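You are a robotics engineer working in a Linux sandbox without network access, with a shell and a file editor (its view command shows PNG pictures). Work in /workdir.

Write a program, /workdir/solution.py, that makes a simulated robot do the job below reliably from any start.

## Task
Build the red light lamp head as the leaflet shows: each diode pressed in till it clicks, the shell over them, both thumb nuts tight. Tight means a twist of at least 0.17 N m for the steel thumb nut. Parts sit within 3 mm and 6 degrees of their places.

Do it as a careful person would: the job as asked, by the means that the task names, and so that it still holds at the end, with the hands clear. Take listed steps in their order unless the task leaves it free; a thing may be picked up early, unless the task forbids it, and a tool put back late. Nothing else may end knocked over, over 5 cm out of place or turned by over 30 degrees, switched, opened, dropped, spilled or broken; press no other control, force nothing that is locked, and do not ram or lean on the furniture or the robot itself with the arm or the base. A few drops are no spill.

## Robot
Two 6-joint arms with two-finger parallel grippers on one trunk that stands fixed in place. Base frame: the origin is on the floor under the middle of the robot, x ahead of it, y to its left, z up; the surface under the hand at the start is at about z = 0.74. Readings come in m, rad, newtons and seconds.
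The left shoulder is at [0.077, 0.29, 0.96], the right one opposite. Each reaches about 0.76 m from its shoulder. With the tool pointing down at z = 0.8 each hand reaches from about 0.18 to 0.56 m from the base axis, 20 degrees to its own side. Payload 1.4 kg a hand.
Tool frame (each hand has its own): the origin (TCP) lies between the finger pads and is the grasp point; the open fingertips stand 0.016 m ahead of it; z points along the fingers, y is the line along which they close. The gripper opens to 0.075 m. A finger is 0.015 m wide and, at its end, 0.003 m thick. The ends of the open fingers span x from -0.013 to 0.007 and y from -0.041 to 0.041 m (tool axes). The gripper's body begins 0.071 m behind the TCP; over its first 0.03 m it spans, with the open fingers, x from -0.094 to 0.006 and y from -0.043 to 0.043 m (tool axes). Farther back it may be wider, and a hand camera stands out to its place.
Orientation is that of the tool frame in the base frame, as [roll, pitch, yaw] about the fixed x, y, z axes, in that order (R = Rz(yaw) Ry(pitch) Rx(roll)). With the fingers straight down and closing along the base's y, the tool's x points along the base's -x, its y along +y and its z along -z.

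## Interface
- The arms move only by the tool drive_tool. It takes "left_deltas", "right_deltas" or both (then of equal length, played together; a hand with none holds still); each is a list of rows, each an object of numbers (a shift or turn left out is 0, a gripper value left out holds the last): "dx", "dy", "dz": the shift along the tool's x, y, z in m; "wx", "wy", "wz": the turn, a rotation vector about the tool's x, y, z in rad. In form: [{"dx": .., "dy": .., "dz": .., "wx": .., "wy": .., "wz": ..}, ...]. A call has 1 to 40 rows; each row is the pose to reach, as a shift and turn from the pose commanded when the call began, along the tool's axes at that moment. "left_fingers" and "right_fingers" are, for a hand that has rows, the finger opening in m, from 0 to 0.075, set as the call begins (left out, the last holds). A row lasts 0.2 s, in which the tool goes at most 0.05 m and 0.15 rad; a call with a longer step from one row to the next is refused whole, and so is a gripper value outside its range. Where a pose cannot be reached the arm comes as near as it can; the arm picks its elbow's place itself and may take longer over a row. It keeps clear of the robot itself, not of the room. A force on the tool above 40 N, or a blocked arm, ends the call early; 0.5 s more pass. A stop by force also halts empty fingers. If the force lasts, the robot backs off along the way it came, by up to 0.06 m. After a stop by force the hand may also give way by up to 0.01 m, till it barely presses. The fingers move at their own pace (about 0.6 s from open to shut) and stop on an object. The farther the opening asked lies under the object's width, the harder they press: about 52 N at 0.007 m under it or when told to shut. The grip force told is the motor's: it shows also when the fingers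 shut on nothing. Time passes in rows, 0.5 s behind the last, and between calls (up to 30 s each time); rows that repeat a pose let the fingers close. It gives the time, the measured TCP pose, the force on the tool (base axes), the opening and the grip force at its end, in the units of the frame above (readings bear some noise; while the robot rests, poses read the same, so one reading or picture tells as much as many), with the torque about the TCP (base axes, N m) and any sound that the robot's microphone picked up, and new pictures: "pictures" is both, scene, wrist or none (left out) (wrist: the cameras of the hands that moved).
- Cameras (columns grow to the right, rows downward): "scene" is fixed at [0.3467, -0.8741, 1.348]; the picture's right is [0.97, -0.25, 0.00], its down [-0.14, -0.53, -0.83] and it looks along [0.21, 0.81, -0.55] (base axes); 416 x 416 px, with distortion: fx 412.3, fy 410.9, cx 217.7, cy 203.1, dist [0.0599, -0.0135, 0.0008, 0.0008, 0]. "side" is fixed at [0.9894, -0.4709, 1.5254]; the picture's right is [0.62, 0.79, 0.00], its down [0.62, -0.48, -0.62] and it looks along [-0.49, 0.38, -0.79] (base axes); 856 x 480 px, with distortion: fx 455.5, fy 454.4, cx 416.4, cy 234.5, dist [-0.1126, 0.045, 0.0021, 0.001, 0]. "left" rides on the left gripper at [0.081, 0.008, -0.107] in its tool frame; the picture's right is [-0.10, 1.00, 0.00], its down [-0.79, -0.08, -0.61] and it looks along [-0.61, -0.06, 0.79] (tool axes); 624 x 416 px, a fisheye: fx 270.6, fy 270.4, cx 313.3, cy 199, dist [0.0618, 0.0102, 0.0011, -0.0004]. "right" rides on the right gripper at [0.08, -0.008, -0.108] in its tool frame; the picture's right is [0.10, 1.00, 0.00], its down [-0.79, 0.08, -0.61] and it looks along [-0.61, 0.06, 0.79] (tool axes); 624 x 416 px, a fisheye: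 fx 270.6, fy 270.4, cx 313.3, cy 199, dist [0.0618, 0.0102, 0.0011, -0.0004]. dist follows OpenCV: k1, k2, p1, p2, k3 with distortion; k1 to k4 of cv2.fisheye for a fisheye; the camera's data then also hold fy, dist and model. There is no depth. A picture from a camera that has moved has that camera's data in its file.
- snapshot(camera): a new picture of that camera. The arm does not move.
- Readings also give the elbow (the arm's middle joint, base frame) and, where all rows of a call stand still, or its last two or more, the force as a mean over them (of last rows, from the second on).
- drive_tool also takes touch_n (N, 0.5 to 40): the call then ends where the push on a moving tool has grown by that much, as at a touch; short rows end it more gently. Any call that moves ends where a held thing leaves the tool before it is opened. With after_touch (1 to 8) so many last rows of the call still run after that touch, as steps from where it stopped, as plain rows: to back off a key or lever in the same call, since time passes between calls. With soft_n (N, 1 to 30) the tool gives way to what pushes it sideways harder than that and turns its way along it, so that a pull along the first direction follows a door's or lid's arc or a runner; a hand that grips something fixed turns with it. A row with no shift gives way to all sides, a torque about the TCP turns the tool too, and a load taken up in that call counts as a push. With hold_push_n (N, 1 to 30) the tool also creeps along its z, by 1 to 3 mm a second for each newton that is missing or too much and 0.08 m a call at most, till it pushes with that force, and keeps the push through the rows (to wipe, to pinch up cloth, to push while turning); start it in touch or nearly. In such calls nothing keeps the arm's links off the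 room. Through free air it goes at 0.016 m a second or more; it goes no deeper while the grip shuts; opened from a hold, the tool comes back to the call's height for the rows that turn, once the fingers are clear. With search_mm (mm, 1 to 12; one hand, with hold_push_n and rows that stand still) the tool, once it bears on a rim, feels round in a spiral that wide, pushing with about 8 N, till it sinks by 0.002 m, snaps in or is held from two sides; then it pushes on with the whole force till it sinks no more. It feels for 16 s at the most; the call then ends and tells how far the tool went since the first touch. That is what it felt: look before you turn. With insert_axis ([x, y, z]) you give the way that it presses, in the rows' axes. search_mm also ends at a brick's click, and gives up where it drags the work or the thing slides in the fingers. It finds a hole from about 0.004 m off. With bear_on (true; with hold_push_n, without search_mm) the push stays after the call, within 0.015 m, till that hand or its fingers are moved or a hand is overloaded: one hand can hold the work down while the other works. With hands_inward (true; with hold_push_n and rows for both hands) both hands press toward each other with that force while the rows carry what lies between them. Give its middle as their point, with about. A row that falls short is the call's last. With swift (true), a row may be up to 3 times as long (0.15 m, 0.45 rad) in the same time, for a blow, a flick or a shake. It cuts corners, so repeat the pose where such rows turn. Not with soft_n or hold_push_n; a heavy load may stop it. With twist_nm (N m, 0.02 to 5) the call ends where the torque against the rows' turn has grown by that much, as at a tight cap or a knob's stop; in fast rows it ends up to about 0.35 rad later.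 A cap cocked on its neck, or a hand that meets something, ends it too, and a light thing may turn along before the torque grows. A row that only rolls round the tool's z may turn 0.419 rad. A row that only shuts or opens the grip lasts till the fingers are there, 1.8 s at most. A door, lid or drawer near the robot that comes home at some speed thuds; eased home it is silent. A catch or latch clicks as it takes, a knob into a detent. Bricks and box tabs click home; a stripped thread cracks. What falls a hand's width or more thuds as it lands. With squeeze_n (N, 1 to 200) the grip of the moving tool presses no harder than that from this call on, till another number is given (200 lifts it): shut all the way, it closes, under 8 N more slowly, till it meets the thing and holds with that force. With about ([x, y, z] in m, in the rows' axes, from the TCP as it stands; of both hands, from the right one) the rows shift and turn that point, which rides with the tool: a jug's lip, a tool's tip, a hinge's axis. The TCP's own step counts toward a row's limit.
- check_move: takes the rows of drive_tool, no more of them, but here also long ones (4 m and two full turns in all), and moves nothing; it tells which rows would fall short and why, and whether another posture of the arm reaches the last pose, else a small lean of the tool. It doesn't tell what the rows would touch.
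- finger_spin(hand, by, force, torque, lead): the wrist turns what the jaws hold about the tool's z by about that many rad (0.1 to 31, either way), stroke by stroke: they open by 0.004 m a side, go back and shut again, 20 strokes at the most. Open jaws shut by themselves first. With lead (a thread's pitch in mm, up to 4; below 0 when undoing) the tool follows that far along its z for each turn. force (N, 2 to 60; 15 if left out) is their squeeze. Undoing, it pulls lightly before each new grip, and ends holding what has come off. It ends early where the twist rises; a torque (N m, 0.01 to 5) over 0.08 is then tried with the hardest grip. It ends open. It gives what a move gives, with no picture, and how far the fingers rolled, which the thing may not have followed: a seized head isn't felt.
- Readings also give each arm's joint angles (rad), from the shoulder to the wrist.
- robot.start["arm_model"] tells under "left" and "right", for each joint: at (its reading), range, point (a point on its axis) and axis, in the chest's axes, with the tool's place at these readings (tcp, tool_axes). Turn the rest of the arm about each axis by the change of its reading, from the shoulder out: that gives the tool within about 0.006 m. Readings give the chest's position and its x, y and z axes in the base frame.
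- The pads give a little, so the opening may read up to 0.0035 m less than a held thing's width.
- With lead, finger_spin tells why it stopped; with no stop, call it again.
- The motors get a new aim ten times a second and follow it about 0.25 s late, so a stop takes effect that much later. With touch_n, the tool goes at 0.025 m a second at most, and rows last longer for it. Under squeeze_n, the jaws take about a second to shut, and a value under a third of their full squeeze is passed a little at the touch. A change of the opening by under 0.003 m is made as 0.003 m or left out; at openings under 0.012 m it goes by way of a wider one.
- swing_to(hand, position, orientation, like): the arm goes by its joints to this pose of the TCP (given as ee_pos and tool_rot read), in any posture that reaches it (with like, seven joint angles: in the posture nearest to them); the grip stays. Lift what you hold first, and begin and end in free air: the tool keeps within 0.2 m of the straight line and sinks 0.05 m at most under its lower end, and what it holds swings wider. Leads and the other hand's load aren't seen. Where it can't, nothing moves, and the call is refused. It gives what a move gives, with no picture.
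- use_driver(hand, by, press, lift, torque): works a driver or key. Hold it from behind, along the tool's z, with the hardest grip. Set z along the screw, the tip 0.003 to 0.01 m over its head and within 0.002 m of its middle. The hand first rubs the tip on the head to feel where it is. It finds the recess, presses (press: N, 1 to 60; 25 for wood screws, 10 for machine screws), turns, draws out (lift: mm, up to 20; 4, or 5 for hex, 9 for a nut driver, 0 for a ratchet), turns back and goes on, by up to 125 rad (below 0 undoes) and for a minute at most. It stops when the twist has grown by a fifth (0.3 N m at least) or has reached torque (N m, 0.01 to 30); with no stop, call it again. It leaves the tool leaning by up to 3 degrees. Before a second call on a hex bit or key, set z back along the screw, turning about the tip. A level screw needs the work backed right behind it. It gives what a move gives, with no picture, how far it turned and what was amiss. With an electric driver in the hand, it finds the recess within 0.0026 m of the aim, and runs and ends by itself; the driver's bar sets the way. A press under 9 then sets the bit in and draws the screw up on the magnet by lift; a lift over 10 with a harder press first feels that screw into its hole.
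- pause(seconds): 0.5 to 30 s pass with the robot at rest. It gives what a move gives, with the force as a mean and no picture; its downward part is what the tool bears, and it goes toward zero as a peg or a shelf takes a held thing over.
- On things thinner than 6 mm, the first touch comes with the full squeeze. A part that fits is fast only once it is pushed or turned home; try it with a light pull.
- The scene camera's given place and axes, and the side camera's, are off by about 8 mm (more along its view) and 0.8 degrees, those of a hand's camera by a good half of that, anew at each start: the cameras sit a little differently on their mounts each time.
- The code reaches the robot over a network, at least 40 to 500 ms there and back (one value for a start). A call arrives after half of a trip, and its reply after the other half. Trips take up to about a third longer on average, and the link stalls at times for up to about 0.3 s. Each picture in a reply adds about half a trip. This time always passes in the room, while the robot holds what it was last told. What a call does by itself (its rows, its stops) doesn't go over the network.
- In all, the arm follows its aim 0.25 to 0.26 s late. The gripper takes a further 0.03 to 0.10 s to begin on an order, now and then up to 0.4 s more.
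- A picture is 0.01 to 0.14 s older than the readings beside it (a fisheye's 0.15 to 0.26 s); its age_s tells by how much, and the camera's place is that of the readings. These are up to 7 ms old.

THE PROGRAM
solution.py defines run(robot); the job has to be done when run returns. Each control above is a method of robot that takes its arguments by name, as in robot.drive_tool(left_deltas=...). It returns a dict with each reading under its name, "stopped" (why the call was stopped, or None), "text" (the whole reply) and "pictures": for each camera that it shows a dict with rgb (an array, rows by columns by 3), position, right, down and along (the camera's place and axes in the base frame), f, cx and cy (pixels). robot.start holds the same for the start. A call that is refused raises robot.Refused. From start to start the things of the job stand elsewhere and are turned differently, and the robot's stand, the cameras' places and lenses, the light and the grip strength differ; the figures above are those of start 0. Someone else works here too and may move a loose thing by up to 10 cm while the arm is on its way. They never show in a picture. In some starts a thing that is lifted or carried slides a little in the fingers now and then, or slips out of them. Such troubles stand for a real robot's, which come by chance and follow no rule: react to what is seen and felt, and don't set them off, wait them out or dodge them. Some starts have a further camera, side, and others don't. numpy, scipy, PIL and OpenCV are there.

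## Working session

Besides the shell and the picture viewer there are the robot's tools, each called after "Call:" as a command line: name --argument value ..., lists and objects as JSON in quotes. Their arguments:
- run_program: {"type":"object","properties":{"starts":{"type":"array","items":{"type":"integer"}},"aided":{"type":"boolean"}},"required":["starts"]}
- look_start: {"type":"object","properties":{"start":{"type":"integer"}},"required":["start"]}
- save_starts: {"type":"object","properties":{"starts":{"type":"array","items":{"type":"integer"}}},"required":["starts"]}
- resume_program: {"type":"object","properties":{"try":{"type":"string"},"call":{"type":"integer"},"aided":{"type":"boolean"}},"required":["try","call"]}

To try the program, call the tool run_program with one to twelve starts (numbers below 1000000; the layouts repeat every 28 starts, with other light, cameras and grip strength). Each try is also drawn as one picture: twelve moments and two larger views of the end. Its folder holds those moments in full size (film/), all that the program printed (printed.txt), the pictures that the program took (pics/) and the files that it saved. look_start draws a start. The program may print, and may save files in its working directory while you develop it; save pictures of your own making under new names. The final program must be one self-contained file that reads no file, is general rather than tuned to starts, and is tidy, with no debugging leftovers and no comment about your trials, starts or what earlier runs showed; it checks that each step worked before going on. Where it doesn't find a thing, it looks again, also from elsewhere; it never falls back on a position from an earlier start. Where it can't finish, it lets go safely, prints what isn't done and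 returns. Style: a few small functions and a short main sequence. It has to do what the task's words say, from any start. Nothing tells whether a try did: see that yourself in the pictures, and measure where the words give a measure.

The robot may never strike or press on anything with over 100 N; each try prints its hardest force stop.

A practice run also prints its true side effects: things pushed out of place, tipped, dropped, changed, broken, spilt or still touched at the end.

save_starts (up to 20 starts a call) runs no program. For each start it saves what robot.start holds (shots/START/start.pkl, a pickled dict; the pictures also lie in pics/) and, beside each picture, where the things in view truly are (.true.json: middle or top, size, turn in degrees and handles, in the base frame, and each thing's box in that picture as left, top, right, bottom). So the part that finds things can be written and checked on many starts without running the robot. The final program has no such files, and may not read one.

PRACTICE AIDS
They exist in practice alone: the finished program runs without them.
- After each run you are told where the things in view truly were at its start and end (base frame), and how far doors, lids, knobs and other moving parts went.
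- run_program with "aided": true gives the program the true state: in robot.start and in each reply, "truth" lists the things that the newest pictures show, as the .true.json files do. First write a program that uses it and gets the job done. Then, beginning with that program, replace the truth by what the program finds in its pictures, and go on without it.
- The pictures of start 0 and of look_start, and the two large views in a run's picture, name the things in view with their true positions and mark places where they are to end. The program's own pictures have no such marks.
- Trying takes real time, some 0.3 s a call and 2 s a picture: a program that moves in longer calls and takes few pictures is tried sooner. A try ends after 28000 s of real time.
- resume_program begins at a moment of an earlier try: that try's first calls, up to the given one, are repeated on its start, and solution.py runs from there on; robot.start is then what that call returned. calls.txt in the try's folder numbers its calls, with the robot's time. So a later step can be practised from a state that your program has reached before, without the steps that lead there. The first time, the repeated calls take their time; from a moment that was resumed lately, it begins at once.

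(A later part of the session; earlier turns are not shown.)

Call:
run_program --starts '[57,58,59,60,61]' --aided true

```text
start 57: the program ran to its end; ended at 2550 s after 931 calls; force stops 0; side effects: none; picture: runs/037_start57/film.png
truly, at the start (base frame, m): lamp heat sink middle [0.516, -0.133, 0.767], turned -31.0 degrees; lamp shell middle [0.547, -0.343, 0.751], turned 1.0 degrees; red diode middle [0.569, -0.002, 0.756], turned -95.0 degrees; black diode middle [0.509, 0.105, 0.755], turned -121.0 degrees; black diode middle [0.569, 0.103, 0.756], turned -39.0 degrees; red diode middle [0.473, -0.003, 0.756], turned 177.0 degrees; red diode middle [0.448, 0.102, 0.755], turned 128.0 degrees; black diode middle [0.526, -0.004, 0.752], turned -88.0 degrees; black diode middle [0.614, 0.027, 0.759], turned -90.0 degrees; red diode middle [0.614, 0.073, 0.759], turned -90.0 degrees; steel thumb nut middle [0.508, -0.417, 0.751], turned -89.0 degrees; steel thumb nut middle [0.588, -0.416, 0.751], turned -89.0 degrees; diode tray middle [0.545, 0.05, 0.746], turned -90.0 degrees; shell tray middle [0.548, -0.371, 0.746], turned -89.0 degrees
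truly, at the end (base frame, m): lamp heat sink middle [0.288, -0.045, 0.767], turned 60.0 degrees; lamp shell middle [0.547, -0.343, 0.751], turned 1.0 degrees; red diode middle [0.569, -0.002, 0.756], turned -95.0 degrees; black diode middle [0.509, 0.105, 0.755], turned -121.0 degrees; black diode middle [0.569, 0.103, 0.756], turned -39.0 degrees; red diode middle [0.473, -0.003, 0.756], turned 177.0 degrees; red diode middle [0.448, 0.102, 0.755], turned 128.0 degrees; black diode middle [0.526, -0.004, 0.752], turned -88.0 degrees; black diode middle [0.614, 0.027, 0.759], turned -90.0 degrees; red diode middle [0.614, 0.073, 0.759], turned -90.0 degrees; steel thumb nut middle [0.315, -0.201, 0.747], turned -106.0 degrees; steel thumb nut middle [0.313, -0.201, 0.761], turned -2.0 degrees; diode tray middle [0.545, 0.05, 0.746], turned -90.0 degrees; shell tray middle [0.548, -0.371, 0.746], turned -89.0 degrees
no steel nut could be taken

start 58: the program ran to its end; ended at 2275 s after 962 calls; force stops 0; side effects: none; picture: runs/037_start58/film.png
truly, at the start (base frame, m): lamp heat sink middle [0.468, -0.046, 0.767], turned 172.0 degrees; lamp shell middle [0.5, -0.242, 0.751], turned 0.0 degrees; red diode middle [0.498, 0.203, 0.756], turned -118.0 degrees; black diode middle [0.395, 0.14, 0.756], turned -48.0 degrees; black diode middle [0.44, 0.097, 0.752], turned -92.0 degrees; red diode middle [0.552, 0.24, 0.748], turned -170.0 degrees; red diode middle [0.501, 0.098, 0.756], turned -147.0 degrees; black diode middle [0.396, 0.19, 0.756], turned -83.0 degrees; black diode middle [0.564, 0.127, 0.759], turned -90.0 degrees; red diode middle [0.564, 0.173, 0.759], turned -90.0 degrees; steel thumb nut middle [0.534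, -0.15, 0.747], turned 61.0 degrees; steel thumb nut middle [0.54, -0.316, 0.751], turned -90.0 degrees; diode tray middle [0.495, 0.15, 0.746], turned -90.0 degrees; shell tray middle [0.5, -0.27, 0.746], turned -90.0 degrees
truly, at the end (base frame, m): lamp heat sink middle [0.317, -0.041, 0.767], turned -140.0 degrees; lamp shell middle [0.5, -0.242, 0.751], turned 0.0 degrees; red diode middle [0.498, 0.203, 0.756], turned -118.0 degrees; black diode middle [0.395, 0.14, 0.756], turned -48.0 degrees; black diode middle [0.44, 0.097, 0.752], turned -92.0 degrees; red diode middle [0.552, 0.24, 0.748], turned -170.0 degrees; red diode middle [0.501, 0.098, 0.756], turned -147.0 degrees; black diode middle [0.396, 0.19, 0.756], turned -83.0 degrees; black diode middle [0.564, 0.127, 0.759], turned -90.0 degrees; red diode middle [0.564, 0.173, 0.759], turned -90.0 degrees; steel thumb nut middle [0.316, -0.199, 0.747], turned 14.0 degrees; steel thumb nut middle [0.317, -0.198, 0.761], turned -30.0 degrees; shell tray middle [0.5, -0.27, 0.746], turned -90.0 degrees; diode tray middle [0.495, 0.15, 0.746], turned -90.0 degrees
no steel nut could be taken

start 59: the program ran to its end; ended at 2299 s after 919 calls; force stops 0; side effects: none; picture: runs/037_start59/film.png
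truly, at the start (base frame, m): lamp heat sink middle [0.465, -0.046, 0.767], turned -134.0 degrees; lamp shell middle [0.494, -0.232, 0.751], turned 6.0 degrees; red diode middle [0.462, 0.095, 0.755], turned -68.0 degrees; black diode middle [0.362, 0.208, 0.748], turned 178.0 degrees; black diode middle [0.307, 0.113, 0.748], turned -126.0 degrees; red diode middle [0.518, 0.127, 0.759], turned -90.0 degrees; red diode middle [0.396, 0.17, 0.756], turned 48.0 degrees; black diode middle [0.533, 0.23, 0.748], turned -72.0 degrees; black diode middle [0.564, 0.127, 0.759], turned -90.0 degrees; red diode middle [0.564, 0.173, 0.759], turned -90.0 degrees; steel thumb nut middle [0.415, -0.303, 0.751], turned 164.0 degrees; steel thumb nut middle [0.568, -0.282, 0.751], turned -164.0 degrees; diode tray middle [0.495, 0.15, 0.746], turned -90.0 degrees; shell tray middle [0.497, -0.26, 0.746], turned -84.0 degrees
truly, at the end (base frame, m): lamp heat sink middle [0.329, -0.037, 0.767], turned -140.0 degrees; lamp shell middle [0.494, -0.232, 0.751], turned 6.0 degrees; red diode middle [0.462, 0.095, 0.755], turned -68.0 degrees; black diode middle [0.362, 0.208, 0.748], turned 178.0 degrees; black diode middle [0.307, 0.113, 0.748], turned -126.0 degrees; red diode middle [0.518, 0.127, 0.759], turned -90.0 degrees; red diode middle [0.396, 0.17, 0.756], turned 48.0 degrees; black diode middle [0.533, 0.23, 0.748], turned -72.0 degrees; black diode middle [0.564, 0.127, 0.759], turned -90.0 degrees; red diode middle [0.564, 0.173, 0.759], turned -90.0 degrees; steel thumb nut middle [0.309, -0.197, 0.747], turned -166.0 degrees; steel thumb nut middle [0.31, -0.197, 0.761], turned 151.0 degrees; shell tray middle [0.497, -0.26, 0.746], turned -84.0 degrees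; diode tray middle [0.495, 0.15, 0.746], turned -90.0 degrees; leaflet middle [0.757, -0.077, 0.873], turned -86.0 degrees
no steel nut could be taken

start 60: the program ran to its end; ended at 2427 s after 966 calls; force stops 0; side effects: none; picture: runs/037_start60/film.png
truly, at the start (base frame, m): lamp heat sink middle [0.467, -0.141, 0.767], turned 34.0 degrees; lamp shell middle [0.497, -0.325, 0.751], turned -1.0 degrees; red diode middle [0.395, 0.139, 0.748], turned 36.0 degrees; black diode middle [0.411, -0.003, 0.756], turned 172.0 degrees; black diode middle [0.472, 0.073, 0.759], turned -90.0 degrees; red diode middle [0.518, -0.003, 0.752], turned 90.0 degrees; red diode middle [0.55, 0.135, 0.748], turned 90.0 degrees; black diode middle [0.498, 0.14, 0.748], turned 1.0 degrees; black diode middle [0.564, 0.027, 0.759], turned -90.0 degrees; red diode middle [0.564, 0.073, 0.759], turned -90.0 degrees; steel thumb nut middle [0.495, -0.399, 0.751], turned 166.0 degrees; steel thumb nut middle [0.535, -0.4, 0.751], turned -91.0 degrees; diode tray middle [0.495, 0.05, 0.746], turned -90.0 degrees; shell tray middle [0.496, -0.353, 0.746], turned -91.0 degrees
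truly, at the end (base frame, m): lamp heat sink middle [0.306, -0.036, 0.767], turned 79.0 degrees; lamp shell middle [0.497, -0.325, 0.751], turned -1.0 degrees; red diode middle [0.395, 0.139, 0.748], turned 36.0 degrees; black diode middle [0.411, -0.003, 0.756], turned 172.0 degrees; black diode middle [0.472, 0.073, 0.759], turned -90.0 degrees; red diode middle [0.518, -0.003, 0.752], turned 90.0 degrees; red diode middle [0.573, 0.203, 0.748], turned 128.0 degrees; black diode middle [0.498, 0.14, 0.748], turned 1.0 degrees; black diode middle [0.564, 0.027, 0.759], turned -90.0 degrees; red diode middle [0.564, 0.073, 0.759], turned -90.0 degrees; steel thumb nut middle [0.325, -0.202, 0.747], turned -134.0 degrees; steel thumb nut middle [0.325, -0.203, 0.761], turned -91.0 degrees; diode tray middle [0.495, 0.05, 0.746], turned -90.0 degrees; shell tray middle [0.496, -0.353, 0.746], turned -91.0 degrees
no steel nut could be taken

start 61: the program ran to its end; ended at 514 s after 254 calls; force stops 0; side effects: none; picture: runs/037_start61/film.png
truly, at the start (base frame, m): lamp heat sink middle [0.471, -0.247, 0.767], turned -12.0 degrees; lamp shell middle [0.498, -0.381, 0.751], turned 0.0 degrees; red diode middle [0.439, 0.091, 0.748], turned -89.0 degrees; black diode middle [0.351, -0.1, 0.748], turned 45.0 degrees; black diode middle [0.512, 0.091, 0.748], turned 115.0 degrees; red diode middle [0.449, -0.054, 0.752], turned 93.0 degrees; red diode middle [0.338, 0.001, 0.748], turned -103.0 degrees; black diode middle [0.495, 0.055, 0.756], turned 23.0 degrees; black diode middle [0.564, -0.023, 0.759], turned -90.0 degrees; red diode middle [0.564, 0.023, 0.759], turned -90.0 degrees; steel thumb nut middle [0.498, -0.441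, 0.751], turned 64.0 degrees; steel thumb nut middle [0.572, -0.452, 0.751], turned 119.0 degrees; diode tray middle [0.495, 0.0, 0.746], turned -90.0 degrees; shell tray middle [0.498, -0.409, 0.746], turned -90.0 degrees
truly, at the end (base frame, m): lamp heat sink middle [0.263, -0.039, 0.767], turned 90.0 degrees; lamp shell middle [0.498, -0.381, 0.751], turned 0.0 degrees; red diode middle [0.439, 0.091, 0.748], turned -89.0 degrees; black diode middle [0.351, -0.1, 0.748], turned 45.0 degrees; black diode middle [0.512, 0.091, 0.748], turned 115.0 degrees; red diode middle [0.449, -0.054, 0.752], turned 93.0 degrees; red diode middle [0.338, 0.001, 0.748], turned -103.0 degrees; black diode middle [0.495, 0.055, 0.756], turned 23.0 degrees; black diode middle [0.564, -0.023, 0.759], turned -90.0 degrees; red diode middle [0.564, 0.023, 0.759], turned -90.0 degrees; steel thumb nut middle [0.402, -0.239, 0.747], turned 70.0 degrees; steel thumb nut middle [0.571, -0.452, 0.751], turned 119.0 degrees; diode tray middle [0.495, 0.0, 0.746], turned -90.0 degrees; shell tray middle [0.498, -0.409, 0.746], turned -90.0 degrees
```

```bash
cd /workdir; for s in 57 58 61; do n=$(grep -n "^survey" runs/037_start$s/notes.txt | sed -n 2p | cut -d: -f1); tail -n +$((n+1)) runs/037_start$s/notes.txt | grep -v "^tray\|^dish\|^shell" | head -34 | cut -c1-200; echo; done
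```

```text
nut 0.54 0.97 [ 516.3 -415.1  751. ]
x t=285 v48 steel [ 516.3 -415.1  751. ] tilt 0 az 0 m 1.00 tries 0 ('true', [8.3, 1.9, 0.0], 0)
   plan right lean 0 at [ 0.  0. 12.] w 0.0246 0.014 tilt -0 roll 0 cost 0.6 of 0.6
   take: seen shift [-0.3 -1.5 -0.3] miss [-0.1 -0.  -0.5 -0.1 -0.2 -0.2] F [-0.2  0.3  0.7]
   stage at [ 320. -200.] heading 60 option 1 cost 0.2
   down: miss [-0.4 -0.9 -0.4 -0.1 -0.1 -0.2] dz 0.4 F [-0.4 -0.7  1.4]
nut 0.54 0.99 [ 321.5 -199.6  747. ]
x t=314 v51 steel [ 321.5 -199.6  747. ] tilt 0 az 0 m 1.00 tries -2 ('true', [5.5, 0.4, 0.0], 0)
   plan right lean 0 at [ 0.  0. 12.] w 0.0246 0.014 tilt -0 roll 0 cost 0.6 of 0.6
   take: seen shift [-0.3  0.1 -0.1] miss [ 0.2 -0.3  0.3  0.4 -0.2  0.3] F [-0.7 -0.1  0.1]
   stage at [ 320. -200.] heading -45 option 0 cost 0.3
   down: miss [-0.2 -0.4  0.8  0.1 -0.   0.1] dz -0.8 F [ 1.1 -0.3  1.6]
0 [ 319.9 -200.5  746.2] [   0.   -0. -100.] {'name': 'steel thumb nut', 'centre': [0.315, -0.201, 0.747], 'size': [0.025, 0.024, 0.014], 'yaw': -104.0, 'tilt': 0, 'foot_top_z': [0.74, 0.754]}
   no plan right
   no plan left
nut 0.54 0.97 [ 596.6 -413.6  751. ]
y t=392 v64 steel [ 596.6 -413.6  751. ] tilt 0 az 0 m 1.00 tries 0 ('true', [8.6, 2.4, 0.0], 0)
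   plan right lean 30 at [ 3.   0.  13.5] w 0.0246 0.014 tilt 30 roll 0 cost 2.3 of 2.5
   take: seen shift [-0.8 -1.1 -0.6] miss [-0.1  0.3 -0.6  0.2  0.2 -0.2] F [ 0.4 -0.2  0.4]
   stage at [ 320. -200.] heading 105 option 0 cost 0.2
   down: miss [ -6.7   1.  -11.1  -0.2  -0.1   0.4] dz 13.0 F [ 1.4 -0.9  4.1]
nut 0.27 0.35 [ 311.8 -191.9  747. ]
nut 0.27 0.37 [ 331.1 -203.   747. ]
   not found [ 318.9 -200.   760. ]
survey t=484 [('r', 621, 78, 759, 1.0), ('r', 453, 106, 755, 0.92), ('r', 576, 2, 758, 0.89), ('b', 625, 26, 752, 1.02), ('r', 479, 0, 757, 0.91), ('b', 574, 109, 757, 0.8), ('b', 514, 109, 756, 0.78)
nut 0.34 0.55 [ 327.5 -191.4  747. ]
nut 0.28 0.58 [ 316.4 -212.2  747. ]
survey t=555 [('b', 623, 31, 756, 1.01), ('r', 576, 1, 755, 0.97), ('r', 624, 77, 754, 1.02), ('r', 479, 0, 755, 0.91), ('b', 515, 109, 752, 0.84), ('r', 452, 106, 756, 0.83), ('b', 530, -1, 754, 0.78
nut 0.39 0.32 [ 315.5 -192.6  747. ]
nut 0.34 0.34 [ 327.9 -210.2  747. ]
   not found [ 327.5 -191.4  747. ]
survey t=637 [('r', 624, 79, 757, 1.01), ('b', 625, 32, 757, 1.0), ('r', 480, 1, 756, 0.9), ('r', 453, 107, 757, 0.87), ('r', 579, 2, 754, 0.97), ('b', 513, 110, 759, 0.84), ('b', 575, 109, 757, 0.91)
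nut 0.28 0.51 [ 328.7 -203.7  747. ]
survey t=718 [('b', 622, 33, 757, 1.0), ('r', 621, 79, 757, 0.98), ('r', 478, 0, 756, 0.9), ('r', 576, 2, 755, 0.9), ('b', 514, 110, 754, 0.84), ('r', 452, 106, 756, 0.83), ('b', 575, 109, 753, 0.9), 

nut 0.53 0.96 [ 537.4 -152.8  747. ]
x t=257 v53 steel [ 537.4 -152.8  747. ] tilt 0 az 0 m 1.00 tries 0 ('true', [3.4, -2.8, 0.0], 0)
   plan right lean 0 at [ 0.  0. 12.] w 0.0246 0.014 tilt -0 roll 0 cost 0.6 of 0.7
   take: seen shift [0.1 1.1 0.2] miss [-0.4  1.   1.1 -0.1  0.  -0.1] F [-0.1  0.   2. ]
   stage at [ 320. -200.] heading 75 option 3 cost 0.9
   down: miss [ 0.1 -0.1 -0.4  0.  -0.1 -0.2] dz 0.4 F [ 0.  -0.3  0.3]
nut 0.54 0.98 [ 320.  -200.7  747. ]
x t=289 v56 steel [ 320.  -200.7  747. ] tilt 0 az 0 m 1.00 tries -2 ('true', [3.0, -1.7, 0.0], 0)
   plan right lean 0 at [ 0.  0. 12.] w 0.0246 0.014 tilt -0 roll 0 cost 0.6 of 0.6
   take: seen shift [0.2 0.  0. ] miss [-0.6  0.5 -0.   0.2 -0.3  0.3] F [-0.7 -0.3 -0.6]
   stage at [ 320. -200.] heading -60 option 3 cost 0.2
   down: miss [-0.  -0.6  0.7 -0.  -0.1  0.2] dz -0.7 F [0.4 0.6 0.8]
0 [ 319.5 -200.3  746.3] [   0.   -0. -100.] {'name': 'steel thumb nut', 'centre': [0.316, -0.199, 0.747], 'size': [0.025, 0.024, 0.014], 'yaw': 14.0, 'tilt': 0, 'foot_top_z': [0.74, 0.754]}
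   no plan right
   no plan left
nut 0.52 0.90 [ 543.  -318.7  751. ]
y t=352 v69 steel [ 543.  -318.7  751. ] tilt 0 az 0 m 1.00 tries 0 ('true', [3.0, -2.7, 0.0], 0)
   plan right lean 0 at [ 0.  0. 12.] w 0.0246 0.014 tilt -0 roll 0 cost 0.6 of 0.7
   take: seen shift [ 0.2 -1.9  0.4] miss [ 0.3  0.2  0.2 -0.2 -0.3 -0.1] F [-1.   0.7 -0.5]
   stage at [ 320. -200.] heading -30 option 3 cost 0.4
   down: miss [ -0.7   0.5 -13.4  -0.    0.2   0.3] dz 13.4 F [ 2.1 -1.7  4.9]
nut 0.27 0.05 [ 315.5 -189.3  747. ]
   not found [ 320.9 -199.9  760.4]
survey t=441 [('r', 569, 171, 757, 0.93), ('r', 503, 202, 754, 0.91), ('b', 569, 126, 756, 0.91), ('r', 506, 96, 755, 0.85), ('b', 400, 140, 755, 0.82), ('b', 445, 96, 752, 0.8), ('r', 559, 238, 745, 
survey t=502 [('r', 558, 239, 745, 0.89), ('r', 571, 173, 753, 0.99), ('b', 570, 126, 753, 0.98), ('r', 503, 203, 753, 0.88), ('r', 505, 96, 755, 0.86), ('b', 399, 140, 755, 0.84), ('b', 400, 190, 755
survey t=562 [('r', 558, 238, 747, 0.93), ('r', 503, 202, 754, 0.87), ('b', 568, 126, 758, 0.86), ('b', 399, 140, 756, 0.85), ('r', 505, 97, 756, 0.84), ('r', 569, 171, 757, 0.84), ('b', 400, 190, 755
nut 0.27 0.37 [ 328.3 -195.1  747. ]
survey t=627 [('r', 558, 238, 747, 0.94), ('r', 503, 202, 755, 0.88), ('b', 445, 95, 751, 0.82), ('b', 400, 190, 755, 0.79), ('r', 568, 171, 757, 0.89), ('b', 568, 125, 757, 0.89), ('b', 399, 140, 755
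survey t=692 [('r', 558, 238, 747, 0.96), ('r', 503, 202, 754, 0.87), ('b', 400, 190, 755, 0.87), ('r', 505, 96, 755, 0.86), ('r', 573, 164, 749, 1.02), ('b', 569, 125, 756, 0.92), ('b', 399, 140, 755
survey t=758 [('r', 568, 172, 757, 0.93), ('b', 445, 97, 751, 0.9), ('r', 558, 239, 747, 0.86), ('r', 503, 203, 754, 0.84), ('r', 506, 97, 755, 0.84), ('b', 566, 128, 760, 0.91), ('b', 400, 191, 756, 
nut 0.32 0.53 [ 307.3 -205.5  747. ]
nut 0.26 0.46 [ 329.9 -199.2  747. ]
survey t=817 [('b', 571, 126, 753, 1.0), ('r', 506, 96, 754, 0.87), ('b', 399, 139, 755, 0.85), ('r', 503, 202, 755, 0.84), ('r', 571, 173, 752, 0.94), ('b', 401, 190, 756, 0.8), ('r', 558, 238, 746, 
nut 0.27 0.35 [ 322.7 -188.2  747. ]

nut 0.54 0.96 [ 491.8 -439.9  751. ]
x t=232 v48 steel [ 491.8 -439.9  751. ] tilt 0 az 0 m 1.00 tries 0 ('true', [-6.2, 1.1, 0.0], 0)
   plan right lean 0 at [ 0.  0. 12.] w 0.0246 0.014 tilt -0 roll 0 cost 0.6 of 0.6
   take: seen shift [-0.6  0.3  0. ] miss [ 0.3 -0.2  0.3 -0.3 -0.1  0.1] F [ 2.4 -0.1  0.8]
   stage at [ 320. -200.] heading 60 option 2 cost 0.4
   down: miss [ 0.4 -0.   0.8 -0.1 -0.1  0.2] dz -0.8 F [0.4 0.2 2. ]
nut 0.54 0.96 [ 319.8 -200.1  747. ]
x t=260 v51 steel [ 319.8 -200.1  747. ] tilt 0 az 0 m 1.00 tries -2 ('true', [-9.2, 1.9, 0.0], 0)
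   plan right lean 0 at [ 0.  0. 12.] w 0.0246 0.014 tilt -0 roll 0 cost 0.6 of 0.6
   take: seen shift [ 0.4  0.2 -0. ] miss [ 0.1  0.5 -0.1 -0.2 -0.2 -0. ] F [-0.5 -0.2  0.4]
   stage at [ 320. -200.] heading -90 option 3 cost 0.2
   down: miss [-0.3 -0.3  1.1  0.1 -0.   0. ] dz -1.1 F [1.1 0.6 1.5]
0 [ 319.7 -200.3  745.9] [   0.   -0. -100.] {'name': 'steel thumb nut', 'centre': [0.328, -0.202, 0.747], 'size': [0.025, 0.024, 0.014], 'yaw': 63.0, 'tilt': 0, 'foot_top_z': [0.74, 0.754]}
   no plan right
   no plan left
nut 0.52 0.86 [ 565.9 -450.5  751. ]
y t=328 v64 steel [ 565.9 -450.5  751. ] tilt 0 az 0 m 1.00 tries 0 ('true', [-6.1, 1.5, 0.0], 0)
   plan right lean 30 at [ 3.   0.  13.5] w 0.0246 0.014 tilt 30 roll 0 cost 2.3 of 2.4
   take: seen shift [0.2 1.4 0.5] miss [-0.1 -0.  -0.3  0.1  0.1 -0.1] F [0.1 0.5 1.4]
   [t=335.9 y] ['stopped in row 5 (right hand): the held thing left the tool']
   LOST nut 0.0
nut 0.55 0.70 [ 319.3 -200.9  747. ]
nut 0.53 0.55 [ 566.2 -449.6  751. ]
survey t=388 [('b', 342, -99, 747, 0.97), ('r', 427, 96, 746, 0.95), ('r', 327, 3, 747, 0.92), ('b', 501, 95, 746, 0.97), ('r', 555, 27, 754, 0.93), ('b', 556, -21, 754, 1.03), ('r', 440, -51, 752, 0.
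nut 0.52 0.94 [ 318.9 -200.4  747. ]
y t=410 v79 steel [ 318.9 -200.4  747. ] tilt 0 az 0 m 1.00 tries 0 ('true', [-9.1, 1.6, 0.0], 0)
   plan right lean 0 at [ 0.  0. 12.] w 0.0246 0.014 tilt -0 roll 0 cost 0.6 of 0.6
   take: seen shift [ 0.1 -0.3 -0. ] miss [ 0.1 -0.   0.6  0.  -0.1  0.1] F [-0.3 -0.8  0.1]
dropped [{'name': 'steel thumb nut', 'centre': [0.402, -0.239, 0.747], 'size': [0.025, 0.024, 0.014], 'yaw': 70.0, 'tilt': 0, 'foot_top_z': [0.74, 0.754]}, {'name': 'steel thumb nut', 'centre': [0.571
nut 0.54 0.62 [ 566.1 -449.   751. ]
nut 0.51 0.82 [ 393.1 -236.6  747. ]
survey t=513 [('b', 501, 97, 746, 0.97), ('b', 342, -98, 747, 0.94), ('r', 327, 4, 747, 0.93), ('r', 554, 28, 757, 1.0), ('r', 441, -50, 751, 0.88), ('r', 427, 96, 746, 0.88), ('b', 554, -18, 757, 0.9
```

```bash
cd /workdir/dev && wc -l *.py | tail -60 && cat small.py
```

```text
    13 a14.py
    16 a15.py
    27 a16.py
    20 a17.py
    37 a18.py
    13 a19.py
    25 a2.py
    16 a20.py
    17 a21.py
    13 a22.py
    16 a23.py
    29 a24.py
    26 a25.py
    17 a26.py
    57 a27.py
    44 a28.py
    16 a29.py
    33 a3.py
    20 a30.py
    20 a31.py
    20 a32.py
    21 a33.py
     8 a34.py
    16 a35.py
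    22 a36.py
    19 a37.py
    13 a4.py
    20 a5.py
    27 a6.py
    15 a7.py
    15 a8.py
    27 a9.py
   187 arm.py
    76 calib.py
    88 cam.py
    72 diodes.py
   107 diodev.py
    71 fit.py
    98 geom.py
   174 handle.py
    20 ld.py
    33 main.py
    51 mock.py
   169 model.py
    15 mont.py
   161 nuts.py
   112 partsv.py
    83 room.py
   107 shell.py
    99 sinkv.py
   198 small.py
    20 x1.py
    24 x2.py
    10 x3.py
    23 x4.py
    42 x5.py
    48 x6.py
    64 xlog.py
    19 xs0.py
  2965 total
from handle import *

# ---------------------------------------------------------------- bringing a diode or a nut upright into an upright hand

# The hand's tilts at which it can stand a thing on the table.
STANDING = rad([-41, 53])


def round_grasps(middle, side, foot):
    """Ways to hold a round thing across its side (from, to along its axis): its pose in the hand, the tilt, a cost."""
    tilts = np.r_[-120:-55:10, -48:-35:2, -30:41:10, 44:55:3, 60:121:10]
    tilt, x, z = grid(rad(tilts), np.arange(-6, 7, 3) * MM, np.arange(9, 18.1, 1.5) * MM)
    grasps = pose(np.stack([x, 0 * x, z], -1), facing(0 * tilt, tilt).swapaxes(1, 2)) @ pose(-UP * middle)
    x_on, _, z_on = apply(grasps, np.outer(np.linspace(*side, 14), UP)).transpose(2, 0, 1)
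    inside = np.min([TIP - z_on, FINGER_BACK - x_on, (x_on - FINGER[0, 1] + 0.91 * (TIP - z_on)) * 0.74], 0)
    contact, stands = np.clip(inside / MM / 4 + 0.55, 0, 1).sum(1), (tilt > STANDING[0]) & (tilt < STANDING[1])
    cost = 8 / (contact + 0.5) + np.where(stands, 1.5 * (tilt != 0) + 0.5 * abs(tilt), 6 + 0.5 * abs(np.cos(tilt)))
    usable = (contact > 2.5) & ((tilt != 0) | ((x == 0) & (abs(z - 0.014) < 0.0025)))
    usable &= ~stands | (apply(inv(grasps), finger_points(0))[..., 2].min(1) > foot + 0.002)
    return grasps[usable], tilt[usable], cost[usable]


def grasps_of(kind):
    """Poses of a diode or nut in the hand, with the hand's tilt at which it is upright, a cost, and the width held."""
    if kind == 'nut':
        ways = round_grasps(0, (NUT_NECK, NUT_HALF), -NUT_HALF)
        return *ways, np.full(len(ways[0]), 2 * NUT_RADIUS)
    grasps, tilt, cost = round_grasps(HEAD_MIDDLE, (-0.005, 0.008), -HALF_LENGTH)
    ends = np.array([pose([x * MM, 0, z * MM], rot([s * np.pi / 2, 0, 0])) for x in (-2, 0, 2) for z in (11, 13) for s in (-1, 1)])
    ones = np.ones(len(ends))
    return np.r_[grasps, ends], np.r_[tilt, ones * np.pi], np.r_[cost, ones * 9], np.r_[2 * RADIUS + 0 * tilt, ones * 2 * HALF_LENGTH]


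def plan_grasp(arm, thing):
    """Notes the best way to take a diode or nut, and gives the opening to approach it with, or None."""
    grasps, tilt, cost, width = grasps_of(thing.kind)
    k, spin, slack = grid(np.arange(len(grasps)), rad(np.arange(0, 360, 15)), (0.008, 0.014))
    spun = thing.T @ pose(R=turn(spin))
    poses = spun @ inv(grasps[k])
    cost = cost[k] + 0.6 * (slack < 0.01) + 0.5 * abs(poses[:, 2, 1]) + np.random.uniform(0, max(thing.tries, 0), len(grasps))[k]
    cost[(poses[:, 2, 2] > -0.55) | (apply(poses, BODY)[..., 2].min(1) < TABLE + 0.001)] = np.inf

    def further(some):
        extra, others = np.zeros(len(some)), [t for t in arm.things if t is not thing]
        for held, wide in set(zip(width[k[some]], slack[some])):
            these = (width[k[some]] == held) & (slack[some] == wide)
            points = np.r_[hand_points(held + wide), finger_points(held)[:80]]
            blocked = clearance(others, shifted(poses[some[these]], UP * 0.012), points, 0.003) < 0.001
            extra[these] = np.where(blocked, np.inf, arm.rate(poses[some[these]], points, 0.003, [thing]))
        return extra

    best = arm.choose(poses, cost, further)
    if best is not None:
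        say('   plan', arm.side, 'lean %.0f' % np.degrees(tilt[k[best]]), 'at', grasps[k[best]][:3, 3] * 1e3, 'w', width[k[best]], slack[best], 'tilt %.0f roll %.0f' % (np.degrees(np.arcsin(-poses[best][2, 0])), np.degrees(np.arcsin(poses[best][2, 1]))), 'cost %.1f of %.1f' % (cost[best], arm.cost))  #dbg
        thing.T, thing.grasp, thing.tilt, thing.width = spun[best], grasps[k[best]], tilt[k[best]], width[k[best]]
        return thing.width + slack[best]


def inspect(arm, thing):
    """Looks closely at a diode or nut and its neighbours; gives it as it is found now, or None."""
    p, trays = thing.at, [t for t in of_kind(arm.things, 'tray', 'dish') if t.distance(thing.at[None]) < 0.03]
    views = arm.survey(p + circle(5, 0.012), 3 if trays and thing.kind == 'diode' else 2, 0.15)
    for tray in trays:
        match, T, _ = fit_outline(views, PARTS[tray.kind], tray.T, ON_TABLE, (5, 3, 2))
        tray.T = T if match > 0.3 else tray.T
    near = lambda t: t.kind == thing.kind and norm((t.at - p)[:2]) < 0.045
    found = [t for t in (find_diodes if thing.kind == 'diode' else find_nuts)(views, p[:2], (0.07, 0.07), arm.things) if near(t)]
    arm.things[:] = [t for t in arm.things if not near(t) and not any(t.kind == f.kind and norm(t.at - f.at) < 0.012 for f in found)] + found
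    again = min((t for t in found if t.colour == thing.colour), key=lambda t: norm(t.at - p), default=None)
    if again:
        again.tries = thing.tries
        check(views[-1], again)  #dbg
    return again


def stage(arm):
    """Stands the held diode or nut on the free table, or else lays it there so that it can be taken at a slant."""
    thing, sign = arm.held, arm.chain.sign
    x, y, heading, option = grid(np.arange(0.24, 0.47, 0.02), np.arange(0, 0.41, 0.02) * sign, rad(np.arange(-180, 180, 15)), range(4))
    spots, room = on_table(x, y, heading), np.concatenate([circle(12, 0.04, 0.012), circle(6, 0.02, 0.012)])
    cost = 3 * np.hypot(x - 0.31, y + 0.06 - 0.14 * sign)
    if STANDING[0] < thing.tilt < STANDING[1]:
        lean = -0.02 * option * np.sign(thing.tilt)
        places = spots @ pose(-UP * thing.corners()[:, 2].min(), rot(np.outer(lean, [0, -1, 0])))
        then = pose(spots[:, :3, 3] + UP * 0.027, facing(arm.outward(spots[:, :3, 3])))
        cost += 20 * abs(lean)
    else:
        places = spots @ pose(UP * thing.corners()[:, 0].max(), rot([0, -np.pi / 2, 0]) @ turn(option * np.pi / 2))
        then = spots @ pose([-0.012, 0, 0.022], facing(0, rad(49)))
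    poses, points = places @ inv(thing.grasp), hand_points(thing.width + 0.016)
    cost[poses[:, 2, 2] > -0.55] = np.inf
    further = lambda k: arm.rate(shifted(poses[k], UP * MM), points, 0.005) + arm.rate(then[k], points, 0.005) \
        + np.where(clearance(arm.things, spots[k], room) < 0.011, 10, 0) + 6 * np.maximum(0.45 - arm.model.room(then[k]), 0)
    k = arm.choose(poses, cost, further)
    if k is None:
        raise Stuck('no free place was found for a %s' % thing.kind)
    say('   stage at', spots[k][:2, 3] * 1e3, 'heading %.0f option %d cost %.1f' % (np.degrees(heading[k]), option[k], arm.cost))  #dbg
    thing.tries = -2
    return set_down(arm, poses[k])


def pick(arm, thing):
    """Takes a diode or nut with this arm, or with the other if this one finds no way; gives the arm that holds it, or None."""
    def sighted(view):
        match, T = align(view, head_parts(thing.colour) if thing.kind == 'diode' else PARTS[thing.kind], thing.T)
        return T if match > 0.35 else None

    for hand in (arm, arm.other):
        opening = plan_grasp(hand, thing)
        if opening:
            return hand if take(hand, thing, opening, 200, sighted) else None
        say('   no plan', hand.side)  #dbg


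def nudge(arm, thing):
    """If a diode lies with one end in a corner, slides it out along its axis with the shut fingertips; tells whether it did."""
    ways, others = np.outer([1, -1], unit(thing.T[:3, 2] * [1, 1, 0])), [t for t in arm.things if t is not thing]
    ahead = [clearance(others, pose(thing.at)[None], np.outer(np.arange(13, 33, 2) * MM, way))[0] for way in ways]
    if thing.kind != 'diode' or abs(thing.T[2, 2]) > 0.25 or not min(ahead) < 0.003 < max(ahead):
        return False
    way, points, (heading, tilt) = ways[np.argmax(ahead)], hand_points(0), grid(rad(np.arange(0, 360, 15)), rad([0, 15, 30, 45]))
    R = facing(heading, tilt)
    tips = np.c_[R[:, :2, 2] * TIP, apply(pose(R=R), points)[..., 2].min(1)]
    first, last = (pose(thing.at + UP * 0.004 + way * along - tips, R) for along in (-0.021, 0.011))
    k = arm.choose(first, tilt + abs(R[:, :, 0] @ way), lambda k: arm.rate(first[k], points, 0.003) + arm.rate(last[k], points, 0.003, [thing]))
    if k is None:
        return False
    arm.travel(shifted(first[k], UP * 0.02), fingers=0)
    arm.move(first[k], pace=0.004, touch_n=5)
    arm.settle(first[k], tries=3)
    arm.move(last[k], pace=0.004, touch_n=8)
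    say('   nudged', way, (arm.T - last[k])[:3, 3] * 1e3, 'tilt %.0f' % np.degrees(tilt[k]), arm.force)  #dbg
    arm.rise(0.03)
    thing.T, thing.tries = shifted(thing.T, way * 0.02), 0
    return True


def fetch(hand, sink, kind, colour):
    """Gives the arm that holds a diode or nut upright in its upright hand, by way of the table where that is needed."""
    lost, missed, in_the_way = False, [], None
    loose = lambda: [t for t in of_kind(hand.things, kind) if t.colour == colour]
    cost = lambda t: 0.15 * t.tries + norm(t.at - sink.at) - 0.5 * t.match + 0.3 * sum(norm(t.at - p) < 0.015 for p in missed)
    for _ in range(30):
        if lost or min((t.tries for t in loose()), default=9) > 2:
            survey(hand, sink)
        sought, in_the_way = in_the_way if in_the_way in hand.things else min(loose(), key=cost, default=None), None
        if not sought:
            continue
        arm = nearer_arm(hand, sought.at, 0.12)
        thing = inspect(arm, sought)
        if not thing:
            say('   not found', sought.at * 1e3)  #dbg
            missed.append(sought.at)
            lost = len(missed) % 3 == 0
            continue
        ready = thing.colour == colour and thing.T[2, 2] > 0.999 and (thing.tries < 0 or norm(thing.at - sink.at) < 0.2)
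        holder, thing.tries = pick(arm, thing), max(thing.tries, 0) + 1
        if holder and ready and thing.tilt == 0:
            return holder
        lost = not stage(holder) if holder else thing not in arm.things
        if not (holder or lost or nudge(arm, thing)) and thing.tries > 1:
            near = [t for t in of_kind(arm.things, kind) if t is not thing and norm(t.at - thing.at) < 0.05]
            in_the_way = min(near, key=lambda t: norm(t.at - thing.at) + 0.02 * t.tries, default=None)
    raise Stuck('no %s %s could be taken' % (colour, kind))


def hover(arm, sink, point, heading):
    """Brings the held thing's middle, or else the fingertips, to just above a point of the sink.

    Gives the hand's pose for that point, or None if the sink is not there or the thing was lost.
    """
    held = holds(arm)
    end = arm.held.grasp[:3, 3] if held else UP * TIP
    at = lambda S, height: pose(apply(S, point) + UP * height - facing(heading) @ end, facing(heading))
    arm.travel(at(sink.T, 0.038))
    if holds(arm) != held:
        return None
    arm.move(at(sink.T, 0.024))
    S = resight_sink(arm.look(), sink)
    if S is None or holds(arm) != held:
        say('   no sink %.2f' % sink.match if S is None else '   lost')  #dbg
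        return None
    arm.move(at(S, 0.012), pace=0.005)
    arm.settle(at(S, 0.012), 0.0005, 3)
    if held: check_hover(arm, sink, point, at(S, 0.012))  #dbg
    return at(S, 0) if holds(arm) == held else None


def fit_part(left, right, sink, kind, colour, put):
    """Fetches a diode or nut till put, which is given the arm that holds it, has fitted it."""
    for _ in range(6):
        arm = fetch(left if kind == 'diode' else right, sink, kind, colour)
        if put(arm):
            return
        if not (holds(arm) and stage(arm)):
            survey(arm, sink)
        draw_sink_near(left, right, sink)
    raise Stuck('a %s %s could not be put in its place' % (colour, kind))
```

```bash
cd /workdir/dev && cat partsv.py fit.py
```

```text
from diodev import *

# ---------------------------------------------------------------- the trays, the shell and the nuts in pictures

SHELL_HALF, NUT_HALF, NUT_NECK, NUT_RADIUS, FLOOR = 0.007, 0.007, -0.0025, 0.0123, 0.004
STUDS = np.array([[-0.078, 0, 0.054], [0.078, 0, 0.054]])
SEATS, SHELL_SEAT = SOCKETS + UP * 0.0055, pose(UP * (BOARD_TOP + SHELL_HALF))
HOLDER = np.array([(x, y, 13) for x in (-69, -23, 23, 69) for y in (-23, 23)]) * MM


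def grey(rgb):
    return rgb[..., 2] - 0.75 * rgb[..., 0]


def bright(rgb):
    return rgb.mean(-1)


def dark(rgb):
    return -rgb.mean(-1)


def holes(middles, radius):
    return [(middle + circle(16, radius), dark, 10) for middle in middles]


def top_edge(kind, shade):
    return Thing(kind, None).corners()[24:48], shade, 80


PARTS = {'tray': [top_edge('tray', bright)] + holes(HOLDER, 0.004),
         'dish': [top_edge('dish', lambda rgb: 2 * grey(rgb))],
         'shell': [top_edge('shell', bright)] + holes(SOCKETS * [1, 1, 0] + UP * SHELL_HALF, 0.0092) + holes(STUDS * [1, 1, 0] + UP * SHELL_HALF, 0.0034),
         'lamp': [top_edge('shell', bright)] + [(np.r_[circle(16, 0.0092, SHELL_HALF), HEAD[24:] - UP * MM] + [x, y, 0], dark, 10) for x, y, _ in SOCKETS],
         'nut': [(circle(16, 0.0027, NUT_HALF), dark, 16)]}


class Sink(Thing):
    """The heat sink with what has been fitted to it, and the places where it stood for the calibration."""

    def __init__(self):
        super().__init__('sink', on_table(0.45, -0.1))
        board = np.stack(grid(*np.outer(BOARD_HALF, [-1, 1]), [BOARD_TOP, BOARD_TOP - BOARD_THICK]), -1)
        self.parts = [(board, lambda rgb: rgb[..., 1] - rgb[..., 0], 60)]
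        self.filled, self.covered, self.tight, self.places = [], False, 0, []

    def add_diode(self, socket, colour):
        self.filled.append(socket)
        self.parts.append((HEAD + SEATS[socket], SHADES[colour], 14))
        self.solids.append((*SEATS[socket, :2] / MM, 8, 8, 8, 0, 45.5, 0))

    def add_shell(self):
        self.covered, self.parts = True, [(apply(SHELL_SEAT, points), shade, count) for points, shade, count in PARTS['lamp']]
        self.solids.append((0, 0, 95, 28, 0, 0, 41.5, 0))

    def add_nut(self, stud):
        self.tight += 1
        self.solids.append((*stud[:2] / MM, 12.3, 12.3, 12.3, 0, 55.5, 0))


def find_tray(views, kind, around):
    """The grey tray of the diodes or the blue one of the shell, in a list that is empty if it does not show."""
    patch = lambda rgb: np.clip(grey(rgb) / (rgb[..., 0] + 20) * 8 + 0.2, 0, 1)
    score, T = find_rectangle(views, patch, np.array(SOLIDS[kind][0][2:4]) * MM, 0.01, around, (0.15, 0.17))
    match, T, _ = fit_outline(views, PARTS[kind], T, ON_TABLE, (6, 4, 3, 2))
    say(kind, '%.2f %.2f' % (score, match), T[:2, 3] * 1e3)  #dbg
    return [Thing(kind, T)] * int(score > 0.4 and match > 0.25)


def white(rgb):
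    return np.clip((rgb.min(-1) / (np.percentile(rgb.min(-1), 98.5) + 1) - 0.6) * 5, 0, 1)


def fit_shell(views, T, parts='shell'):
    match, T, _ = fit_outline(views, PARTS[parts], T, LEVEL, (6, 4, 3))
    return fit_outline(views, PARTS[parts], T, FREE, (4, 3, 2, 1.5))[:2]


def find_shell(views):
    """The loose shell, in a list that is empty if it does not show."""
    found = []
    for z in (FLOOR + SHELL_HALF, 0.05):
        T = find_rectangle(views, white, BOARD_HALF, z + SHELL_HALF, (0.42, -0.22), (0.2, 0.3))[1]
        found.append(fit_shell(views, shifted(T, UP * z)))
    match, T = max(found, key=lambda f: f[0])
    say('shell %.2f' % match, T[:3, 3] * 1e3, T[:3, 2] * 57)  #dbg
    return [Thing('shell', T)] * int(match > 0.45)


def find_nuts(views, around, reach, things):
    """The nuts that the views show, each by the dark hole in its even top."""
    planes, scores = [plane(on_table(*around), z + 2 * NUT_HALF, reach, MM) for z in (0, FLOOR)], []
    for P in planes:
        dots, count = 0, 0
        for view in views:
            rgb, seen = view.map(P)
            light = cv2.GaussianBlur(np.log(bright(rgb) + 15), (0, 0), 1)
            ring = cv2.circle(np.zeros((15, 15), np.uint8), (7, 7), 7, 1)
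            weight = cv2.erode(seen.astype(np.float32), disc(8)) * np.clip((0.38 - norm(P - view.eye)) / 0.1, 0, 1) * (unit(view.eye - P)[..., 2] > 0.5)
            dots, count = dots + cv2.dilate(np.clip(cv2.erode(light, ring) - light, 0, 0.6), disc(1)) * weight, count + weight
        scores.append(cv2.GaussianBlur(dots / (count + 0.2), (0, 0), 1))
    nuts, others = [], of_kind(things, 'sink', 'shell', 'tray')
    for k in peaks(np.max(scores, 0), 0.25, 20):
        p = planes[np.argmax(scores, 0)[k]][k] - UP * NUT_HALF
        if p[0] < LEAFLET_X - 0.015 and all(t.distance(p[None]) > 0.009 for t in others):
            showing = [view for view in views if view.map(p + circle(4, 0.006, NUT_HALF))[1].all()] or views
            T = fit_outline(showing, PARTS['nut'], pose(p), UPRIGHT, (3, 2))[1]
            T[2, 3] = TABLE + NUT_HALF + FLOOR * any(t.kind == 'dish' and t.distance(p[None]) < 0.0095 for t in things)
            match, T, _ = fit_outline(showing, PARTS['nut'], T, SLIDING, (2, 1.5, 1))
            say('nut %.2f %.2f' % (np.max(scores, 0)[k], match), T[:3, 3] * 1e3)  #dbg
            nuts += [Thing('nut', T, 'steel')] * int(match > 0.45)
    return nuts
from room import *

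# ---------------------------------------------------------------- fitting a thing's outline to pictures

# What may change in a fit: shifts along and turns about the base's x, y, z.
FREE, LEVEL, ON_TABLE, UPRIGHT, SLIDING = np.array([(1, 1, 1, 1, 1, 1), (1, 1, 1, 0, 0, 1), (1, 1, 0, 0, 0, 1), (1, 1, 1, 0, 0, 0), (1, 1, 0, 0, 0, 0)])


def outline(view, P, count):
    """Points along the outline of a convex body as the view shows it, their pixels and the outward normals there."""
    local = (P - view.eye) @ view.T[:3, :3]
    hull = P[cv2.convexHull((local[:, :2] / np.maximum(local[:, 2:], 0.01)).astype(np.float32), returnPoints=False)[:, 0]]
    sides = np.roll(hull, -1, 0) - hull
    ends = np.cumsum(norm(np.cross(sides, unit(hull - view.eye))))
    at = np.interp((np.arange(count) + 0.5) / count * ends[-1], np.r_[0, ends], np.arange(len(ends) + 1))
    k = at.astype(int)
    Q = hull[k] + sides[k] * (at - k)[:, None]
    uv = view.pixels(Q)
    return Q, uv, unit(view.pixels(Q + 0.001 * sides[k]) - uv) @ [[0, -1], [1, 0]]


def find_edges(view, uv, normal, span, shade):
    """How far out from these pixels a shade falls most steeply, and how plainly (0 to 1)."""
    offsets = np.arange(-round(span * 2) - 3, round(span * 2) + 4) / 2
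    lines = uv[:, None] + offsets[:, None] * normal[:, None]
    rgb = view.sample(lines)
    inner, outer = (rgb[:, :-5] + rgb[:, 1:-4]) / 2, (rgb[:, 5:] + rgb[:, 4:-1]) / 2
    fall = shade(inner - outer)
    k = peak(fall * np.exp(-0.5 * ((offsets[2:-3] + 0.25) / (span + 1)) ** 2))
    plain = np.take_along_axis(fall / (20 + (inner + outer).mean(-1) / 2), k.round().astype(int)[:, None], 1)[:, 0]
    return offsets[2] + 0.25 + k / 2, np.clip(plain * 2.5, 0, 1) * view.shows(lines).all(1)


def fit_outline(views, parts, T, free, spans, slides=0):
    """Moves a thing onto its outlines in the views, each of which may have slid by some pixels.

    Each part is a convex body: its points, the shade that is high inside it, and how many edge points to seek.
    The spans tell in mm how far each round seeks the edges. Gives the match (0 to 1), the pose and the slides.
    """
    slides = np.zeros((len(views), 2)) + slides
    prior = np.diag(1 / np.r_[[3.] * 3, [0.15] * 3, [1.2] * slides.size] ** 2)
    for span in spans:
        rows = []
        for k, view in enumerate(views):
            for points, shade, count in parts:
                Q, uv, normal = outline(view, apply(T, points), count)
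                found, plain = find_edges(view, uv + slides[k], normal, span * MM * view.f[0] / norm(Q.mean(0) - view.eye), shade)
                slope = np.einsum('inj,nj->ni', view.pixels(Q + 0.01 * MM * np.eye(3)[:, None]) - uv, normal) * 100
                rows.append(np.c_[found + normal @ slides[k], plain, view.shows(uv), np.c_[slope, np.cross(Q - T[:3, 3], slope) / MM] * free,
                                  np.kron(np.eye(len(views))[k], normal)])
        rows = np.vstack(rows)
        miss, plain, seen, J, left = *rows.T[:3], rows[:, 3:], rows[:, 0]
        for soft in (span, span / 2, 0.6):
            weight = plain / (1 + (left / soft) ** 2)
            x = np.linalg.solve(J.T * weight @ J + prior, J.T * weight @ miss)
            left = miss - J @ x
        T, slides = pose(T[:3, 3] + x[:3] * MM, rot(x[3:6]) @ T[:3, :3]), x[6:].reshape(-1, 2)
    return plain @ np.exp(-(left / 0.8) ** 2) / max(seen.sum(), min(0.7 * len(seen) / len(views), 60)), T, slides


def align(view, parts, T, free=np.zeros(6)):
    """How well a thing shows in a view near its pose, and that pose shifted to just where the view shows it."""
    match, T, slides = fit_outline([view], parts, T, free, (4, 3, 2, 1.5))
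    steps = np.diag([1, 1, 0.6]) * MM
    return match, shifted(T, np.linalg.lstsq((view.pixels(T[:3, 3] + steps) - view.pixels(T[:3, 3])).T, slides[0], rcond=None)[0] @ steps)


def track(view, parts, T):
    """Like align, for a large thing that may have slid and turned on the table."""
    starts = T, fit_outline([view], parts, T, ON_TABLE, (10, 7, 5))[1]
    return max((align(view, parts, start, LEVEL) for start in starts), key=lambda f: f[0])
```

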